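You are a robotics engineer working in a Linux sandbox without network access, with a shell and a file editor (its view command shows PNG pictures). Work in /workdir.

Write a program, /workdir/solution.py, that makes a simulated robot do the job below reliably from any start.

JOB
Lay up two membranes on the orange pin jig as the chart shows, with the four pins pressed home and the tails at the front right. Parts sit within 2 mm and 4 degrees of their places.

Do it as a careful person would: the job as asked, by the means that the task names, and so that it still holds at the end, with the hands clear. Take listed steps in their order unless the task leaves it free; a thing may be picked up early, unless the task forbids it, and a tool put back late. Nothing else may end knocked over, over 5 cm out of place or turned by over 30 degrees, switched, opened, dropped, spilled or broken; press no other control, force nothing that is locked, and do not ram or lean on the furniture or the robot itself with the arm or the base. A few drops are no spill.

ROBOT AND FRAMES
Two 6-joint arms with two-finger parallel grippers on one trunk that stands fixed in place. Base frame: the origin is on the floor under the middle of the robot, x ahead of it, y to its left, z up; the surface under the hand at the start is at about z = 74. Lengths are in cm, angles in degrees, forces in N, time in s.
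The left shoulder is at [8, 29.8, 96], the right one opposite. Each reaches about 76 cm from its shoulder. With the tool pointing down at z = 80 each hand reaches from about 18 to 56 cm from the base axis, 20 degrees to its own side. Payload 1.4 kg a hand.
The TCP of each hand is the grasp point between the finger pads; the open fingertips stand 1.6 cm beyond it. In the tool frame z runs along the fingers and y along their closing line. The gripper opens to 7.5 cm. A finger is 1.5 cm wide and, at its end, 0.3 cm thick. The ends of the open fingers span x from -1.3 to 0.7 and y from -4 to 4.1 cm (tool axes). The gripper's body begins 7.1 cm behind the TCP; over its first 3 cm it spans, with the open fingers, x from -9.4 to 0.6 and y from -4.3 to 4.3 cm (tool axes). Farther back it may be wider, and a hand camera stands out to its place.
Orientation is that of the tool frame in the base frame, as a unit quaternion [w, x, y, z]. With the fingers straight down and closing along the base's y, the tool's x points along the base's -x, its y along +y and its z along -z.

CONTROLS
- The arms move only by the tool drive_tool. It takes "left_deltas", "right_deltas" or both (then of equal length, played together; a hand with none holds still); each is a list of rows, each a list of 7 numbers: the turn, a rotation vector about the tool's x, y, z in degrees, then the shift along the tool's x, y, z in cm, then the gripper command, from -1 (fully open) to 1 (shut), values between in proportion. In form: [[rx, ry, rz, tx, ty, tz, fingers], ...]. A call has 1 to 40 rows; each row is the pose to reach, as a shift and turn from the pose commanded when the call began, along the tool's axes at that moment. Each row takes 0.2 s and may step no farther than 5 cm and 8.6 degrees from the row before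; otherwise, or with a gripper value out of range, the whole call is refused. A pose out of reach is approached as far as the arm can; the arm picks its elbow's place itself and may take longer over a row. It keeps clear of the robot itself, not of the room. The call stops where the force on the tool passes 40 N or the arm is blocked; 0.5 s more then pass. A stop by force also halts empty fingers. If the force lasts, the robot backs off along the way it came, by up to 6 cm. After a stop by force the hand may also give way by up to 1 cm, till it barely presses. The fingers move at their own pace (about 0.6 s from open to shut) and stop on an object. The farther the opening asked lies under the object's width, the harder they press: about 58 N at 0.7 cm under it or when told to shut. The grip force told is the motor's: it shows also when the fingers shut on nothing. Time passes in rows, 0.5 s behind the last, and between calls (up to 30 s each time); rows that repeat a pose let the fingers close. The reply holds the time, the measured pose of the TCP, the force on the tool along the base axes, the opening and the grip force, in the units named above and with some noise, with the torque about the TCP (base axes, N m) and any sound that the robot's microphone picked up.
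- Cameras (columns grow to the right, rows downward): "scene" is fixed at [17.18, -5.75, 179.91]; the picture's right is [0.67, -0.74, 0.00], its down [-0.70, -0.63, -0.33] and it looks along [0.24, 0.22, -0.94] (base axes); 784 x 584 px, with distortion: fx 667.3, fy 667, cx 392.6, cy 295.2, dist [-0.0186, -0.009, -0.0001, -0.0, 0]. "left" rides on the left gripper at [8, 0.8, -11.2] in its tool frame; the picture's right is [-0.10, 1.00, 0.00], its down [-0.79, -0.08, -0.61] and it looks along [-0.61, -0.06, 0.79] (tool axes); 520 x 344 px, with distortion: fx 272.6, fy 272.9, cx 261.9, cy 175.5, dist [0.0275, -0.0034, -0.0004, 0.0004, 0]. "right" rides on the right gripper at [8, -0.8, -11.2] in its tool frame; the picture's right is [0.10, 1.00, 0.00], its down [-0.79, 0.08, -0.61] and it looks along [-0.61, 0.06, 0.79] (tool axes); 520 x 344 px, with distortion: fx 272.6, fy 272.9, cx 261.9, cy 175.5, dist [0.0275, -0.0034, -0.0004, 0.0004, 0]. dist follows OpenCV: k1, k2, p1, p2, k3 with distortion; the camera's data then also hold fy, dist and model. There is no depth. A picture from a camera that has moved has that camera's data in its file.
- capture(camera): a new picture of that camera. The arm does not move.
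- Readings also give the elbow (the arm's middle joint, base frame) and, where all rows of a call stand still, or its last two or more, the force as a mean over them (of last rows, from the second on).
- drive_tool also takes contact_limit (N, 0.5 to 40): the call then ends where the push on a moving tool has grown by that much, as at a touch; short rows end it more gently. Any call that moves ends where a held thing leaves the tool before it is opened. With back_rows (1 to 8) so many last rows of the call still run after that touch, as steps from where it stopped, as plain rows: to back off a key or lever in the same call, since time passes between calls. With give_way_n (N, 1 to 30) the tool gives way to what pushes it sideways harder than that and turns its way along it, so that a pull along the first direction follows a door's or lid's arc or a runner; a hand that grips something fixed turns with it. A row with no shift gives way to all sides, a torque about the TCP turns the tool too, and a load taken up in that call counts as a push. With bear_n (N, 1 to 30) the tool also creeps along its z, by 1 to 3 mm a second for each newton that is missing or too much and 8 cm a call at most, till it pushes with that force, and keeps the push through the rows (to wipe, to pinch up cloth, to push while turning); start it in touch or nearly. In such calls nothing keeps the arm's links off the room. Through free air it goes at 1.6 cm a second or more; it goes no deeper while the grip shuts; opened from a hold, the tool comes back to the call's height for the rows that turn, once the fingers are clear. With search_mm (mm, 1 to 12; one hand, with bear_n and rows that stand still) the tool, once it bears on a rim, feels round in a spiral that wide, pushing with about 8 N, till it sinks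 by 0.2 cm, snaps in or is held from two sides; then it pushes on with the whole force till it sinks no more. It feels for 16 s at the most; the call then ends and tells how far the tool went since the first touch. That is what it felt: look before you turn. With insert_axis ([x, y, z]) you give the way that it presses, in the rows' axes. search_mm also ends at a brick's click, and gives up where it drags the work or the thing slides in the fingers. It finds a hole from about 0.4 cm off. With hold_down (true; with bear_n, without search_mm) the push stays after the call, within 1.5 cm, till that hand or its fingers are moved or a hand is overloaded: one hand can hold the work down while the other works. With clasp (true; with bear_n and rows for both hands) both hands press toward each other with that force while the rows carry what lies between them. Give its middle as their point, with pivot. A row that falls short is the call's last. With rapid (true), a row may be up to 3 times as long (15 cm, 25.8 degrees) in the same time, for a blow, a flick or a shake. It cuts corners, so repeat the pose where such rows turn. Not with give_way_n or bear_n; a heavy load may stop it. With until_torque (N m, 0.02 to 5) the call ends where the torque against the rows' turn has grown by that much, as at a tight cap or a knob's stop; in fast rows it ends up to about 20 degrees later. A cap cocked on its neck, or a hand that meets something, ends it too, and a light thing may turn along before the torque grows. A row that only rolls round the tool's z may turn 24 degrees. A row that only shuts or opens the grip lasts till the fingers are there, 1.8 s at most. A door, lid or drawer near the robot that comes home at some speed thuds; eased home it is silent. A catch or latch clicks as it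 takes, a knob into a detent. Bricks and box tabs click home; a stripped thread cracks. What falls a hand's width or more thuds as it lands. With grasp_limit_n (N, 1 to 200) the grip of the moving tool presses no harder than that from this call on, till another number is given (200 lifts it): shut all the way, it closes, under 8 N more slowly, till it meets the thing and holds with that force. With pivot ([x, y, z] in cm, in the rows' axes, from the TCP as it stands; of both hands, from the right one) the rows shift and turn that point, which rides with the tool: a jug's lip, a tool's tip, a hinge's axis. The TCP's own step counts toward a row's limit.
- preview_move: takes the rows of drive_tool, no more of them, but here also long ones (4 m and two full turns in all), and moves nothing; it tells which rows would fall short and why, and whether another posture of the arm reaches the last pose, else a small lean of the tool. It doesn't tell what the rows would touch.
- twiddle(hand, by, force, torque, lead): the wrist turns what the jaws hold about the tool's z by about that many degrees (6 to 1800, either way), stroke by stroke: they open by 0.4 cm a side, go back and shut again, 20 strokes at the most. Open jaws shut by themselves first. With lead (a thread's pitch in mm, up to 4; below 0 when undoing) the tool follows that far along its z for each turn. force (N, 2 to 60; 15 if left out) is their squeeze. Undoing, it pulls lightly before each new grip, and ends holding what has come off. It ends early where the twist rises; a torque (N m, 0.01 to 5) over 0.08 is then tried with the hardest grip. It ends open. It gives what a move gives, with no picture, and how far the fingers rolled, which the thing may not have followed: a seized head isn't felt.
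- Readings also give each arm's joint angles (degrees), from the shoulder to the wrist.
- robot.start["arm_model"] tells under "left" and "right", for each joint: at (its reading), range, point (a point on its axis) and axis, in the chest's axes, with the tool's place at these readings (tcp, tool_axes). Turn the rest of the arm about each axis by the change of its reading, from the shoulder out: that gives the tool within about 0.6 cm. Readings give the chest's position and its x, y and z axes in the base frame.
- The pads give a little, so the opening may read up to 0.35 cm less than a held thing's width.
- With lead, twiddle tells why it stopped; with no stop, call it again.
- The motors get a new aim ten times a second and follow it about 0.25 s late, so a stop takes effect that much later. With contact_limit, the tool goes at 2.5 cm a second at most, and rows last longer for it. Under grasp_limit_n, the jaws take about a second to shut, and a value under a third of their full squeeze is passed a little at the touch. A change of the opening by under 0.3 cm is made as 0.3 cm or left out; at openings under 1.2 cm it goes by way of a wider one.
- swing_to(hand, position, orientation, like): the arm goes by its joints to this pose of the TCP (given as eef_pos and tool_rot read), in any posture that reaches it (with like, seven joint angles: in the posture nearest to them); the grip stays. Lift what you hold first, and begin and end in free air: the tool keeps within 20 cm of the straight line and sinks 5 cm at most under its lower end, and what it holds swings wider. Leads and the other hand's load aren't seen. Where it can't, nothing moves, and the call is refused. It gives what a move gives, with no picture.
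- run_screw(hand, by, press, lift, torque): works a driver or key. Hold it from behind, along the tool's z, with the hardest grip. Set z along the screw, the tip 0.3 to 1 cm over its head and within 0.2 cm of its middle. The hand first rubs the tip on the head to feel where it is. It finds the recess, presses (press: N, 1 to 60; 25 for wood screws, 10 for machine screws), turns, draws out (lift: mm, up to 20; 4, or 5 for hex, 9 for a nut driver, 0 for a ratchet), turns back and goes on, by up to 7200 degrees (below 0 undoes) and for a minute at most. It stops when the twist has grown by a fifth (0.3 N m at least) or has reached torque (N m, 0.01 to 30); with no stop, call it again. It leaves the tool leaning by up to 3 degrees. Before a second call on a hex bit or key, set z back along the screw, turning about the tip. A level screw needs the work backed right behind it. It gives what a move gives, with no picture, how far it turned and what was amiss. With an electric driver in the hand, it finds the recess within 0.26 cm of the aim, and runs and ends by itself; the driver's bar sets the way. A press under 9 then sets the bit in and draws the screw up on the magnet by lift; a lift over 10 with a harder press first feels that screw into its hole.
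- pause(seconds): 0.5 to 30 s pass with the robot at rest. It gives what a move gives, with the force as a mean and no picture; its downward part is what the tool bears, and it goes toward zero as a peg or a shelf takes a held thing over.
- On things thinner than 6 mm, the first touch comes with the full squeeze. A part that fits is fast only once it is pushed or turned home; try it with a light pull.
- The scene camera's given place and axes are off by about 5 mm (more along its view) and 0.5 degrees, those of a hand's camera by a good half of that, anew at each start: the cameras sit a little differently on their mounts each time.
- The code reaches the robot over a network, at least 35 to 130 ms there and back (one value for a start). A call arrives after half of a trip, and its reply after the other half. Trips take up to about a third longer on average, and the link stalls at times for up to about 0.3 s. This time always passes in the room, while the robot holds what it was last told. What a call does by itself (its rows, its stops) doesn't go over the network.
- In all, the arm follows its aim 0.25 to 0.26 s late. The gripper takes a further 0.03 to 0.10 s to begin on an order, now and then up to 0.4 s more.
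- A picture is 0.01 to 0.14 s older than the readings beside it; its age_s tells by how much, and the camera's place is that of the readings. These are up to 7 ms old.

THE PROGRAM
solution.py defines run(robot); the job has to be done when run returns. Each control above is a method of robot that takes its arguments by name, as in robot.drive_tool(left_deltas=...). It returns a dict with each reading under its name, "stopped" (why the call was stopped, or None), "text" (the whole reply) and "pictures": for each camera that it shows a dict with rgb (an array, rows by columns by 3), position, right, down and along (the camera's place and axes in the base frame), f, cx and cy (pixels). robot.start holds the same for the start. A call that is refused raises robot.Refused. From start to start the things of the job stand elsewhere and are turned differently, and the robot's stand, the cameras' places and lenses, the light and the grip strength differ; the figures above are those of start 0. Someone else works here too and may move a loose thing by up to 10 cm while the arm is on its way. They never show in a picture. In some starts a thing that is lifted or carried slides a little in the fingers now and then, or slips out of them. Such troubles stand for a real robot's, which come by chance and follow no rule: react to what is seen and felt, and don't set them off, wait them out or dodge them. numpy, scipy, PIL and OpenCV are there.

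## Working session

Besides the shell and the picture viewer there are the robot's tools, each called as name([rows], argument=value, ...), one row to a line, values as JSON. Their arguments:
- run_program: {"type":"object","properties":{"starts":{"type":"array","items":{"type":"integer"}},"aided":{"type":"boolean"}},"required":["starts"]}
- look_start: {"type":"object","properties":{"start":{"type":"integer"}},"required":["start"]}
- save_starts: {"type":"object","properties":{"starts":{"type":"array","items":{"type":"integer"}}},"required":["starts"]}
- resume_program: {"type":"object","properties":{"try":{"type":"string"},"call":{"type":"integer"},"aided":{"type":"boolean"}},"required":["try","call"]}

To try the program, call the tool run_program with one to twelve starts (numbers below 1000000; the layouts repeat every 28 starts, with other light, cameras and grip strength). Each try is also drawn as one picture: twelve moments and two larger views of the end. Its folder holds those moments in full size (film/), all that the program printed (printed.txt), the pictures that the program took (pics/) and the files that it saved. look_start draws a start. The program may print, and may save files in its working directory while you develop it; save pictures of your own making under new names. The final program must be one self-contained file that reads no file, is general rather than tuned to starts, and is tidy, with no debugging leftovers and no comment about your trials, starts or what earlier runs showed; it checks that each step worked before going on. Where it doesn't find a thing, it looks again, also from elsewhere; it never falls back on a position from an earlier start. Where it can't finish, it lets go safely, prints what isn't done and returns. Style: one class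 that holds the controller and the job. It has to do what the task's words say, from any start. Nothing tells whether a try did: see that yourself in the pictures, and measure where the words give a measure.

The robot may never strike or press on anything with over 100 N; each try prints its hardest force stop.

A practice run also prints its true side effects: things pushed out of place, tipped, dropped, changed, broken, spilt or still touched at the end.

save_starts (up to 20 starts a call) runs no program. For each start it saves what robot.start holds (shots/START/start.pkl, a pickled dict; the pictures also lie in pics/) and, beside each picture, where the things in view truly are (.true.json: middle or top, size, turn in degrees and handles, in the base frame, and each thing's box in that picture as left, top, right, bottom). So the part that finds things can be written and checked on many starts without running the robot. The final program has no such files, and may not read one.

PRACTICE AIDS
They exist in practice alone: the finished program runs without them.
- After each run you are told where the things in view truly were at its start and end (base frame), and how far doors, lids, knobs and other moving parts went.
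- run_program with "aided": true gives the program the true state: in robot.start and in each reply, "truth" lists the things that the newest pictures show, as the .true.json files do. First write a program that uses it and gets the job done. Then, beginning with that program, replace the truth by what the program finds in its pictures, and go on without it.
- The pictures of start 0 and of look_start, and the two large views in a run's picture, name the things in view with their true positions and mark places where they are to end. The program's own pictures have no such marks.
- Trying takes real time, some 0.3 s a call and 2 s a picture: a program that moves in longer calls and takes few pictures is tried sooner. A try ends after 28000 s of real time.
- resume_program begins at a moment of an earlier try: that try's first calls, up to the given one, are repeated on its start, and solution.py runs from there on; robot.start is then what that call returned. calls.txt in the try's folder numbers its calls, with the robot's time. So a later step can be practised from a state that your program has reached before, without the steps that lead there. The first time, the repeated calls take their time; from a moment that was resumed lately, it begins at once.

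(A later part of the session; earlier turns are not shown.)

```bash
cd /workdir; ls; wc -l p1_vision.py p2_arm.py p3_job.py devwrap.py; cat mk.sh; cat p1_vision.py
```

```text
__pycache__
base.py
core.py
dev.py
devwrap.py
kin.py
mk.sh
mont.py
p1_vision.py
p2_arm.py
p3_job.py
pics
runs
shots
show.py
solution.py
start0
sum.py
t1.py
t2.py
t3.py
t4.py
t5.py
t6.py
t7.py
t8.py
t9.py
vis0.py
vis1.py
  368 p1_vision.py
   66 p2_arm.py
  499 p3_job.py
   29 devwrap.py
  962 total
cd /workdir; cat p1_vision.py p2_arm.py > core.py; cat p1_vision.py p2_arm.py p3_job.py devwrap.py > solution.py; python3 -c "import solution"
"""Lay up two keypad membranes on the pin jig.

Lengths are in cm and angles in degrees.  Poses are 4 x 4 matrices.  A part's own frame lies in
its top face: x along it toward the tails, y toward the pin holes, z up.
"""
import itertools
from types import SimpleNamespace

import cv2
import numpy as np
from numpy.linalg import inv, norm
from scipy import fft
from scipy.spatial.transform import Rotation

TABLE_Z = 74.0
PLATE_Z = 75.2                          # top of the jig and of the pin block
REST_Z = 76.05                          # a film on its rest
HALVES = ((-1.2, -4.2), (-1.2, 4.2))    # middles of the two lay-ups on the jig
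HOLES = ((-7.9, 1.3), (7.9, 1.3))       # pin holes of a film
SOCKETS = (-5.1, -1.7, 1.7, 5.1)        # pin places along the block
LAYERS = ("green", "white", "clear")
PIN_LENGTH, PIN_RADIUS, PIN_DEPTH = 3.0, 0.4, 1.0
FILM_WIDTH = 5.6
OPEN = 7.5


# ---------------------------------------------------------------- poses

def pose(rotation=None, position=(0, 0, 0)):
    matrix = np.eye(4)
    if rotation is not None:
        matrix[:3, :3] = rotation
    matrix[:3, 3] = position
    return matrix


def shift(x=0.0, y=0.0, z=0.0):
    return pose(None, (x, y, z))


def turn(x=0.0, y=0.0, z=0.0):
    """The pose turned by this rotation vector."""
    return pose(cv2.Rodrigues(np.radians([x, y, z]))[0])


def level(x, y, z, yaw):
    return shift(x, y, z) @ turn(z=yaw)


def rotation_vector(matrix):
    return Rotation.from_matrix(matrix[:3, :3]).as_rotvec(degrees=True)


def yaw_of(matrix):
    return float(np.degrees(np.arctan2(matrix[1, 0], matrix[0, 0])))


def tilt_of(matrix):
    return float(np.degrees(np.arccos(np.clip(matrix[2, 2], -1, 1))))


def wrap(angle):
    return (angle + 180) % 360 - 180


def apply(matrix, points):
    return np.asarray(points, float) @ matrix[:3, :3].T + matrix[:3, 3]


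def upright(matrix):
    """The nearest proper rotation."""
    left, _, right = np.linalg.svd(matrix)
    return left @ right


# ---------------------------------------------------------------- edge models of the parts
# A model is a table of edge points: x, y, z, the level normal toward the brighter side, and a group.

OUTLINE, DOTS, MARKS = 0, 1, 2


def circle_edges(x, y, radius, bright, group, count=6):
    angle = (np.arange(count) + 0.5) * 2 * np.pi / count
    out = np.c_[np.cos(angle), np.sin(angle)]
    return np.c_[[x, y] + radius * out, np.zeros(count), -out if bright else out, np.full(count, group)]


def line_edges(start, end, group, step=0.6):
    """An edge that has its brighter side on the left."""
    start, end = np.array(start, float), np.array(end, float)
    length = norm(end - start)
    count = max(2, round(length / step))
    along = (end - start) / length
    points = start + np.outer((np.arange(count) + 0.5) / count, end - start)
    return np.c_[points, np.tile([0, -along[1], along[0], group], (count, 1))]


def box_edges(x0, x1, y0, y1, bright, group, step=0.6):
    corners = [(x0, y0), (x1, y0), (x1, y1), (x0, y1)][::1 if bright else -1]
    return np.vstack([line_edges(corners[i - 1], corners[i], group, step) for i in range(4)])


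def dot_edges(x, y, radius, bright):
    return np.vstack([circle_edges(x + 1.9 * i, y + 1.7 * j, radius, bright, DOTS)
                      for i in range(-3, 4) for j in (-1, 0, 1)])


def film_model(kind):
    sides = [((-8.7, -2.8), (8.3, -2.8)), ((8.7, 2.8), (-8.7, 2.8)), ((-9, 2.5), (-9, -2.5))]
    if kind == "white":
        sides += [((9, -2.3), (9, 2.5))]
    else:
        sides += [((9, -0.4), (9, 2.5)), ((9.2, -2.4), (12.7, -2.4)), ((12.7, -0.6), (9.2, -0.6)),
                  ((12.8, -2.3), (12.8, -0.7))]
    parts = [line_edges(a, b, OUTLINE) for a, b in sides]
    parts += [dot_edges(0, 0, 0.4, False) if kind == "white" else dot_edges(0, 0, 0.27, True)]
    parts += [circle_edges(x, y, 0.6, False, MARKS, 16) for x, y in HOLES]
    return np.vstack(parts)


def jig_model():
    parts = [line_edges((-12.5, -8.8), (12.5, -8.8), OUTLINE), line_edges((12.5, 8.8), (-12.5, 8.8), OUTLINE)]
    for low, high in ((-8.4, -4.4), (-1.3, 4.0), (7.1, 8.4)):
        parts += [line_edges((13, low), (13, high), OUTLINE, 0.4), line_edges((-13, high), (-13, low), OUTLINE, 0.4)]
    for x, y in HALVES:
        parts += [dot_edges(x, y, 0.23, False)]
        for x0, x1, y0, y1 in ((9.6, 12, -2.5, -0.5), (-10.1, -9.3, 0.6, 1.8), (-10.1, -9.3, -2.2, -1),
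                               (-4.6, -3.4, -3.8, -3.1)):
            parts += [box_edges(x + x0, x + x1, y + y0, y + y1, False, MARKS, 0.35)]
    return np.vstack(parts)


def block_model(eye):
    """The block's silhouette as seen from `eye`, and the near rims of its sockets."""
    outline = box_edges(-7, 7, -2, 2, True, OUTLINE, 0.35)
    rims = np.vstack([circle_edges(x, 0, 0.45, False, MARKS, 16) for x in SOCKETS])
    toward = [((eye[:2] - edges[:, :2]) * edges[:, 3:5]).sum(1) / norm(eye[:2] - edges[:, :2], axis=1)
              for edges in (outline, rims)]
    outline[toward[0] < 0, 2] = TABLE_Z - PLATE_Z
    return np.vstack([outline, rims[toward[1] > 0.3]])


MODELS = {"jig": jig_model(), "block": box_edges(-7, 7, -2, 2, True, OUTLINE, 0.35),
          **{kind: film_model(kind) for kind in LAYERS}}


# ---------------------------------------------------------------- pictures

BRIGHTNESS = np.float32([0.2, 0.7, 0.1])


def make_view(picture):
    """A picture with its lens, its camera's pose as read, and its colour gradients."""
    rgb = np.asarray(picture["rgb"])[..., :3].astype(np.float32)
    smooth = cv2.GaussianBlur(rgb, (0, 0), 0.7)
    grey = smooth @ BRIGHTNESS
    scale = 1 / (8 * (cv2.GaussianBlur(grey, (0, 0), 3)[..., None] + 25))
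    axes = np.array([picture["right"], picture["down"], picture["along"]], float).T
    dist = np.zeros(5) if picture.get("dist") is None else np.array(picture["dist"], float)
    return SimpleNamespace(
        rgb=rgb, grey=grey, pose=pose(upright(axes), picture["position"]), dist=dist,
        focal=np.array([picture["f"], picture.get("fy", picture["f"])]),
        centre=np.array([picture["cx"], picture["cy"]]), hidden=np.zeros(grey.shape, np.uint8),
        gradients=(cv2.Sobel(smooth, -1, 1, 0) * scale, cv2.Sobel(smooth, -1, 0, 1) * scale))


def project(view, points):
    """Pixels of points that are given in the camera's frame."""
    depth = np.maximum(points[..., 2], 0.1)
    x, y = np.clip(points[..., 0] / depth, -1.8, 1.8), np.clip(points[..., 1] / depth, -1.8, 1.8)
    k1, k2, p1, p2, _ = view.dist
    r2 = x * x + y * y
    gain = 1 + r2 * (k1 + k2 * r2)
    bent = np.stack([x * gain + 2 * p1 * x * y + p2 * (r2 + 2 * x * x),
                     y * gain + 2 * p2 * x * y + p1 * (r2 + 2 * y * y)], -1)
    return bent * view.focal + view.centre


def rays(view, pixels):
    """Directions in the camera's frame, with z = 1."""
    lens = np.array([[view.focal[0], 0, view.centre[0]], [0, view.focal[1], view.centre[1]], [0, 0, 1]])
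    flat = cv2.undistortPoints(np.asarray(pixels, float).reshape(-1, 1, 2), lens, view.dist)[:, 0]
    return np.c_[flat, np.ones(len(flat))]


def sample(image, pixels):
    pixels = np.asarray(pixels, np.float32)
    grid = pixels if pixels.ndim == 3 else pixels[None]
    values = cv2.remap(image, grid[..., 0], grid[..., 1], cv2.INTER_LINEAR, borderMode=cv2.BORDER_REPLICATE)
    return values if pixels.ndim == 3 else values[0]


def in_sight(view, pixels, margin=2):
    rows, columns = view.grey.shape
    inside = ((pixels >= margin) & (pixels <= (columns - 1 - margin, rows - 1 - margin))).all(-1)
    return inside & (sample(view.hidden, pixels) == 0)


def hide(view, frame, points, margin=3):
    """Mark the outline of these points (of a frame given in the camera's) as hidden."""
    hull = cv2.convexHull(np.round(project(view, apply(frame, points))).astype(np.int32))
    cv2.fillConvexPoly(view.hidden, hull, 255)
    cv2.polylines(view.hidden, [hull], True, 255, 2 * margin + 1)


def hide_fingers(view, tool, width):
    for side in (-1, 1):
        for piece in (((0.5, 0, 1.6), (0.5, 0.25, 1.6), (-0.6, 0, 1.6), (0.5, 0.85, -1.6), (-9.4, 0, -7.1)),
                      ((0.5, 0, -1.6), (0.5, 0.85, -1.6), (0.5, 2.4, -5), (0.5, 2.7, -6.3), (0.5, 2.4, -9),
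                       (-9.4, 0, -7.1))):
            hide(view, tool, [(x, side * (width / 2 + y), z) for x, y, z in piece])
    hide(view, tool, [(0.5, y, z) for y in (-4.5, 4.5) for z in (-6.3, -9.5)])


def plane_pixels(view, plane, half, density):
    """Pixels of a square grid in a plane (given in the camera's frame)."""
    xs, ys = (np.arange(-round(h * density), round(h * density) + 1) / density for h in half)
    x, y = np.meshgrid(xs, ys)
    return project(view, apply(plane, np.dstack([x, y, 0 * x])))


def colours_at(view, frame, points):
    """The colours at those of the points that can be seen."""
    pixels = project(view, apply(frame, points))
    return sample(view.rgb, pixels)[in_sight(view, pixels)] + 5


def edge_matches(view, points, across, reach, signed):
    """For each edge point: its pixel, its normal, and how far along that the picture's edge lies."""
    pixels = project(view, points)
    steps = project(view, points + 0.05 * across[0]) - pixels
    tangent = project(view, points + 0.05 * across[1]) - pixels
    normal = tangent[:, ::-1] * (1, -1) / (norm(tangent, axis=1)[:, None] + 1e-9)
    per_cm = (steps * normal).sum(1) / 0.05
    normal *= np.sign(per_cm)[:, None]
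    span = np.maximum(reach * abs(per_cm), 2.0)
    places = np.linspace(-1, 1, 25)
    line = pixels[:, None] + (span[:, None] * places)[..., None] * normal[:, None]
    right, down = (sample(gradient, line) for gradient in view.gradients)
    change = right * normal[:, :1, None] + down * normal[:, 1:, None]
    rise = np.sqrt((change ** 2).mean(-1)) * np.where(signed[:, None], np.sign(change @ BRIGHTNESS), 1)
    middle, steepest = rise[:, 1:-1], np.sqrt((right ** 2 + down ** 2).mean(-1))[:, 1:-1]
    peak = (middle >= rise[:, :-2]) & (middle > rise[:, 2:]) & (middle > 0.7 * steepest)
    merit = peak * np.sqrt(np.maximum(middle, 0)) * np.exp(-places[1:-1] ** 2)
    best, rows = merit.argmax(1), np.arange(len(points))
    before, at, after = rise[rows, best], rise[rows, best + 1], rise[rows, best + 2]
    fine = (after - before) / np.maximum(2 * (2 * at - before - after), 1e-9)
    offset = (places[best + 1] + np.clip(fine, -0.5, 0.5) * (places[1] - places[0])) * span
    strength = np.where(peak[rows, best], at, 0)
    return pixels, normal, offset, strength, span


def track(view, frame, model, doubt=(1.5, 1.5, 5, 1, 1, 0.5), signed=True):
    """Fit a model's pose (in the camera's frame) to the edges near it.

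    `doubt` tells how far the given pose may be off: three turns, then three shifts.  Unless
    `signed`, either side of an outline or dot may be the brighter one."""
    points, outward, groups = model[:, :3], np.c_[model[:, 3:5], np.zeros(len(model))], model[:, 5]
    sideways = np.cross([0, 0, 1], outward)
    stiffness = np.diag(1 / np.r_[np.radians(doubt[:3]), doubt[3:]] ** 2)
    signed = (groups == MARKS) | signed
    moved = np.zeros(6)
    for reach in (0.6, 0.4, 0.25, 0.15, 0.15):
        across = (outward @ frame[:3, :3].T, sideways @ frame[:3, :3].T)
        pixels, normal, offset, strength, span = edge_matches(view, apply(frame, points), across, reach, signed)
        seen = in_sight(view, pixels)
        found = seen & (strength > 0.008)
        if found.sum() < 10:
            return None
        inside = apply(frame, points[found])
        pull = normal[found] * view.focal / inside[:, 2:]
        slope = np.c_[pull, -(pull * inside[:, :2]).sum(1) / inside[:, 2]] @ frame[:3, :3]
        jacobian = np.c_[np.cross(points[found], slope), slope]
        trust = np.clip(strength[found] / 0.03, 0, 1) / 0.5 ** 2
        step, weight = np.zeros(6), trust
        for softness in (0.8, 0.4, 0.25, 0.18):
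            miss = offset[found] - jacobian @ step
            weight = trust / (1 + (miss / (softness * span[found])) ** 2) ** 2
            information = jacobian.T @ (weight[:, None] * jacobian)
            step = np.linalg.solve(information + stiffness, jacobian.T @ (weight * offset[found]) - stiffness @ moved)
        moved += step
        frame = frame @ pose(cv2.Rodrigues(step[:3])[0], step[3:])
    hit = found & (abs(offset) < 1.0)
    share = [hit[groups == group].sum() / max(1, seen[groups == group].sum()) for group in (OUTLINE, DOTS, MARKS)]
    worth = np.where(groups == MARKS, 2, 1)
    return SimpleNamespace(frame=frame, hit=hit, seen=seen, share=share, information=information,
                           fit=hit.sum() / seen.sum(), shown=seen.mean(), 
                           score=float(worth @ (1.7 * hit - 0.7 * seen) - moved @ stiffness @ moved / 2))


def search(view, plane, kind, model, radius, yaws, count=6, density=4):
    """The best few rough poses of a part in a plane, within `radius` (x, y) of the plane's origin."""
    size = norm(model[:, :2], axis=1).max()
    half = np.array(radius, float) + size + 1
    pixels = plane_pixels(view, plane, half, 2 * density)
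    grey = cv2.GaussianBlur(np.log(sample(view.grey, pixels) + 25), (0, 0), 1.2)[::2, ::2]
    field = (cv2.Sobel(grey, -1, 1, 0) + 1j * cv2.Sobel(grey, -1, 0, 1)) / 8
    field *= in_sight(view, pixels[::2, ::2]) / (abs(field) + 0.03)
    shape = [fft.next_fast_len(n) for n in grey.shape]
    spectrum = fft.fft2(field.astype(np.complex64), shape)
    waves = np.add.outer(fft.fftfreq(shape[0]) ** 2, fft.fftfreq(shape[1]) ** 2)
    spectrum *= np.exp(-2 * (np.pi * 0.7) ** 2 * waves).astype(np.float32)
    middle = np.array(grey.shape[::-1]) // 2
    low = middle - np.round(np.array(radius) * density).astype(int)
    window = (slice(low[1], 2 * middle[1] - low[1] + 1), slice(low[0], 2 * middle[0] - low[0] + 1))
    scores = []
    for yaw in yaws:
        spin = np.exp(1j * np.radians(yaw))
        places = (model[:, 0] + 1j * model[:, 1]) * spin * density
        template = np.zeros(shape, np.complex64)
        np.add.at(template, (np.round(places.imag).astype(int), np.round(places.real).astype(int)),
                  (model[:, 3] + 1j * model[:, 4]) * spin)
        scores.append(fft.ifft2(spectrum * np.conj(fft.fft2(template))).real[window])
    scores = np.array(scores) / len(model)
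    results = []
    for _ in range(3 * count):
        index, row, column = np.unravel_index(scores.argmax(), scores.shape)
        frame = plane @ level(*((low + (column, row) - middle) / density), 0, yaws[index])
        alike, gap = abs(wrap(np.array(yaws) - yaws[index])) < 15, density
        if kind_fits(view, frame, kind):
            results.append((float(scores[index, row, column]), frame))
        else:
            alike, gap = slice(None), 3 * density
        scores[alike, max(0, row - gap):row + gap + 1, max(0, column - gap):column + gap + 1] = -1
        if len(results) == count:
            break
    return results


def kind_fits(view, frame, kind):
    """Whether the colour of a fitted part is that of its kind; glare may whiten much of it."""
    if kind == "block":
        points = [(x, y, 0) for x in np.linspace(-6.4, 6.4, 9) for y in (-1.5, 1.5)]
    elif kind == "jig":
        points = [(x, y, 0) for x in np.linspace(-12, 12, 13) for y in (-8.3, 0, 8)]
    else:
        points = [(x, y, 0) for x in np.arange(-6.65, 7, 1.9) for y in (-2.45, -0.85, 0.85, 2.45)]
    red, green, blue = colours_at(view, frame, points).T
    if len(red) < 4:
        return False
    if kind == "jig":
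        return np.percentile(red / np.maximum(green, blue), 70) > 1.25
    if kind == "block":
        return np.median(green / red) < 1.3 and np.median(red / blue) < 1.35 and np.median(green) > 80
    return (np.percentile(green / red, 70) > 1.4) == (kind == "green")


def find(view, kind, near, radius, yaws, model=None, tilts=(0,), signed=True):
    """The best fit of a part within `radius` of a level pose (base frame), or None.

    `tilts` are the errors of the camera's pose to try about each level axis."""
    model = MODELS[kind] if model is None else model
    guesses = []
    for about_x, about_y in itertools.product(tilts, tilts):
        camera = shift(*view.pose[:3, 3]) @ turn(about_x, about_y) @ pose(view.pose[:3, :3])
        guesses += search(view, inv(camera) @ near, kind, model, radius, yaws)
    guesses = [frame for _, frame in sorted(guesses, key=lambda guess: -guess[0])[:8]]
    doubt = (4, 4, 8, 2, 2, 1.5) if len(tilts) > 1 else (1.2, 1.2, 8, 2, 2, 0.5)
    fits = [track(view, frame, block_model(inv(frame)[:3, 3]) if kind == "block" else model, doubt, signed)
            for frame in guesses + [inv(view.pose) @ near]]
    fits = [fit for fit in fits if fit and kind_fits(view, fit.frame, kind) and tilt_of(view.pose @ fit.frame) < 12]
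    return max(fits, key=lambda fit: fit.score, default=None)


def footprint(kind, margin=0.0):
    """The corners of a part."""
    low, high = MODELS[kind][:, :2].min(0) - margin, MODELS[kind][:, :2].max(0) + margin
    return np.array([(x, y, 0) for x in (low[0], high[0]) for y in (low[1], high[1])])
```

```bash
cd /workdir; cat p2_arm.py; cat devwrap.py; cat show.py; cat t3.py
```

```text
# ---------------------------------------------------------------- the arms

DOWN = turn(y=180)      # fingers straight down, the camera toward -x


def arm_geometry(model, chest):
    """Link lengths and joint ranges of one arm, from its model."""
    used = [0, 1, 3, 4, 5, 6]
    base, shoulder, elbow, wrist, _, roll = np.array(model["point"], float)[used]
    axes, reading = np.array(model["axis"], float)[used], np.array(model["at"], float)[used]
    tool = pose(upright(np.array(model["tool_axes"], float).T), model["tcp"])
    side = np.array(model["point"], float)[5]
    centre = roll + axes[5] * ((side - roll) @ axes[5])
    upper, fore = elbow - shoulder, wrist - elbow
    bend = np.degrees(np.arccos(upper @ fore / norm(upper) / norm(fore)))
    return SimpleNamespace(
        base=np.r_[base[:2], shoulder[2]] + chest, sign=np.sign(axes[0][2]), shoulder=norm((shoulder - base)[:2]),
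        upper=norm(upper), fore=norm(fore), kink=reading[2] - bend, drop=norm(centre - wrist),
        centre=apply(inv(tool), centre), ranges=np.array(model["range"], float)[used])


def wrist_pose(heading, pitch, sideways, roll):
    return turn(z=heading) @ turn(y=-pitch) @ turn(x=sideways) @ DOWN @ turn(z=roll)


def wrist_angles(arm, tool):
    """The angles that `wrist_pose` takes for this tool pose."""
    centre = apply(tool, arm.centre) - arm.base
    heading = np.degrees(np.arctan2(centre[1], centre[0]))
    local = turn(z=-heading) @ tool
    pitch, sideways = np.degrees([np.arctan2(local[0, 2], -local[2, 2]), np.arcsin(np.clip(local[1, 2], -1, 1))])
    return np.array([heading, pitch, sideways, yaw_of(wrist_pose(0, pitch, sideways, 0).T @ local)])


def joints_for(arm, tool):
    """Joint angles for a tool pose, and the slack (degrees) to the nearest limit or full stretch."""
    centre = apply(tool, arm.centre) - arm.base
    heading, pitch, sideways, roll = wrist_angles(arm, tool)
    pitch = np.radians(pitch)
    out = norm(centre[:2]) - arm.shoulder - arm.drop * np.sin(pitch)
    up = centre[2] + arm.drop * np.cos(pitch)
    cosine = (out ** 2 + up ** 2 - arm.upper ** 2 - arm.fore ** 2) / (2 * arm.upper * arm.fore)
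    bend = np.arccos(np.clip(cosine, -1, 1))
    lean = np.degrees(np.arctan2(out, up) - np.arctan2(arm.fore * np.sin(bend), arm.upper + arm.fore * np.cos(bend)))
    elbow = np.degrees(bend) + arm.kink
    angles = np.array([arm.sign * heading, lean, elbow, 180 - lean - elbow - np.degrees(pitch),
                       90 - arm.sign * sideways, arm.sign * roll])
    stretch = np.degrees(bend) - 15 - 200 * max(cosine - 1, 0)
    return angles, min(stretch, (angles - arm.ranges[:, 0]).min(), (arm.ranges[:, 1] - angles).min())


def grip_pose(x, z, heading, pitch=0.0, roll=0.0):
    """A tool pose whose fingertips stand at (x, 0, z) of a part.

    The camera looks along `heading`; a positive `pitch` points the fingers that way too, and
    `roll` leans the tool about the part's x."""
    return shift(x, 0, z) @ turn(x=roll) @ turn(z=heading) @ turn(y=-pitch) @ DOWN @ shift(z=-1.6)


def hand_points(width):
    """The outermost points of a hand: fingertips, finger slides and camera."""
    half = width / 2
    return np.array([(x, side * y, z) for side in (-1, 1) for x, y, z in (
        (0, half + 0.3, 1.6), (0.5, half + 2.7, -6.3), (-9.4, max(half + 2.7, 4.3), -7.1), (10.4, 2.5, -10.5))])


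# ---- development wrapper
import sys, pickle, time
np.set_printoptions(precision=2, suppress=True, linewidth=200)
class Logged:
    def __init__(s,robot): s.robot=robot; s.start=robot.start; s.Refused=robot.Refused; s.log=[('start',{},robot.start)]; s.notes=[]
    def __getattr__(s,name):
        f=getattr(s.robot,name)
        def call(**k):
            r=f(**k); s.log.append((name,k,r))
            x=[l[:170] for l in r['text'].split('\n') if not l.startswith(('left_','right_','chest','t:','left j','right j','taken','stops so far'))]
            if x: print('   #',len(s.log)-1,name,x)
            return r
        return call
def _note(self,*a):
    print(len(self.robot.log)-1,*a,flush=True)
    self.robot.notes.append((len(self.robot.log)-1,a[0],[(h.error.copy(),h.load and (h.load.kind,h.load.frame.copy())) for h in self.hands],[(p.kind,p.frame.copy()) for p in self.parts],list(self.stacks)))
MembraneJob.note=_note
def run(robot):
    out=sys.stdout; sys.stdout=open('out.txt','w'); R=Logged(robot); t=time.process_time()
    try:
        MembraneJob(R).run(); R.capture(camera='scene')
    finally:
        print('cpu %.0f'%(time.process_time()-t)); sys.stdout.flush()
        for n,k,r in R.log:
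            for p in r.get('pictures',{}).values(): p['rgb']=cv2.imencode('.png',np.ascontiguousarray(p['rgb']))[1]
        pickle.dump((R.log,R.notes),open('log2.pkl','wb'))
        out.write(''.join(l for l in open('out.txt') if l.startswith(('Not ','Done','The '))))
# python3 show.py RUN cols scale [crop x0,y0,x1,y1] idx...
import sys,pickle,glob,numpy as np,cv2
def load(run,notes=False):
    f=glob.glob(f'/workdir/runs/{int(run):03d}_*/log*.pkl')[0]; L=pickle.load(open(f,'rb'))
    if f.endswith('log.pkl'): return L
    for n,k,r in L[0]:
        for p in r.get('pictures',{}).values(): p['rgb']=cv2.imdecode(p['rgb'],-1)
    return L if notes else L[0]
def grid(ims,cols,out='/workdir/pics/a.png'):
    h=max(i.shape[0] for i in ims); w=max(i.shape[1] for i in ims)
    M=np.zeros((h*((len(ims)+cols-1)//cols),w*cols,3),np.uint8)
    for k,i in enumerate(ims): M[h*(k//cols):h*(k//cols)+i.shape[0],w*(k%cols):w*(k%cols)+i.shape[1]]=i
    cv2.imwrite(out,M[...,::-1])
if __name__=='__main__':
    L=load(sys.argv[1]); cols=int(sys.argv[2]); sc=float(sys.argv[3]); a=sys.argv[4:]; crop=None
    if ',' in a[0]: crop=list(map(int,a.pop(0).split(',')))
    ims=[]
    for i in map(int,a):
        im=np.array(list(L[i][2]['pictures'].values())[0]['rgb'])
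        if crop: im=im[crop[1]:crop[3],crop[0]:crop[2]]
        im=cv2.resize(im,None,fx=sc,fy=sc,interpolation=cv2.INTER_CUBIC if sc>=1 else cv2.INTER_AREA); cv2.putText(im,str(i),(3,16),0,.55,(255,255,0),2); ims.append(im)
    grid(ims,cols)
import sys,time,json,pickle
from core import *
from PIL import Image
np.set_printoptions(precision=2,suppress=True,linewidth=200)
NAMES={'pin jig':'jig','pin block':'block','green keypad film':'green','white spacer film':'white','clear keypad film':'clear'}
def truth(s):
    T={}
    for c in ['scene','left','right']:
        for t in json.load(open(f'shots/{s}/pics/000_{c}.true.json'))['things']:
            if t['name'] in NAMES: T[(t['name'],tuple(t['centre']))]=t
    return [(NAMES[t['name']],tpose(t)) for t in T.values()]
def tpose(t):
    k=NAMES[t['name']]; W=level(*t['centre'][:2],t['foot_top_z'][1]-(.05 if k in LAYERS else 0),t['yaw'])
    return W@shift(-1.9) if k in('green','clear') else W
def toolpose(r,h):
    q=r[h+'_tool_rot']; return pose(Rotation.from_quat(list(q[1:])+[q[0]]).as_matrix(),r[h+'_eef_pos'])
def draw(view,fits,scale=2):
    im=cv2.resize(view.rgb.astype(np.uint8),None,fx=scale,fy=scale,interpolation=cv2.INTER_CUBIC)
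    for f,m in fits:
        uv=project(view,apply(f.frame,m[:,:3]))
        for u,h,s in zip(uv,f.hit,f.seen):
            if s: cv2.circle(im,tuple(int(round((a+.5)*scale-.5)) for a in u),1,(0,255,255) if h else (255,0,255),-1)
    return im
def logview(L,i):
    """view of log entry i with the read tool pose"""
    h=L[i][1]['camera']; v=make_view(L[i][2]['pictures'][h])
    if h!='scene':
        r=[x[2] for x in L[:i] if 'left_eef_pos' in x[2]][-1]; v.read=toolpose(r,h); v.tool=inv(v.pose)@v.read; v.width=r[h+'_width']; hide_fingers(v,v.tool,v.width)
    v.hand=h
    return v
def corrected(v,err):
    v.pose=pose(err[:3,:3]@v.read[:3,:3],v.read[:3,3]+err[:3,3])@inv(v.tool); return v
if __name__=='__main__':
  for s in range(0,28):
    d=pickle.load(open(f'shots/{s}/start.pkl','rb')); T=truth(s)
    for h in ['left','right']:
        v=make_view(d['pictures'][h]); hide_fingers(v,inv(v.pose)@toolpose(d,h),7.5)
        for k,W in T:
            M=inv(v.pose)@W; m=MODELS[k]
            vis=in_sight(v,project(v,apply(M,m[:,:3]))).mean()
            if vis<.7 or k not in('jig','green'): continue
            t=time.time(); c=[]
            for a in(-3,0,3):
              for b in (-3,0,3):
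                C=v.pose.copy(); C[:3,:3]=turn(a,b)[:3,:3]@C[:3,:3]
                c+=search(v,inv(C)@W,m,(5,5),np.arange(-9,10,3.),2)
            c.sort(key=lambda x:-x[0]); fs=[f for f in (track(v,M,m) for _,M in c[:5]) if f]
            f=max(fs,key=lambda f:f.score); C=W@inv(f.frame)
            E=C@inv(v.pose); tp=toolpose(d,h)[:3,3]
            print(s,h[0],k,'%.2f %.2f'%(c[0][0],f.fit),np.array(f.share),'tcp',apply(E,tp)-tp,'rot',rotation_vector(E),'%.1fs'%(time.time()-t))
```

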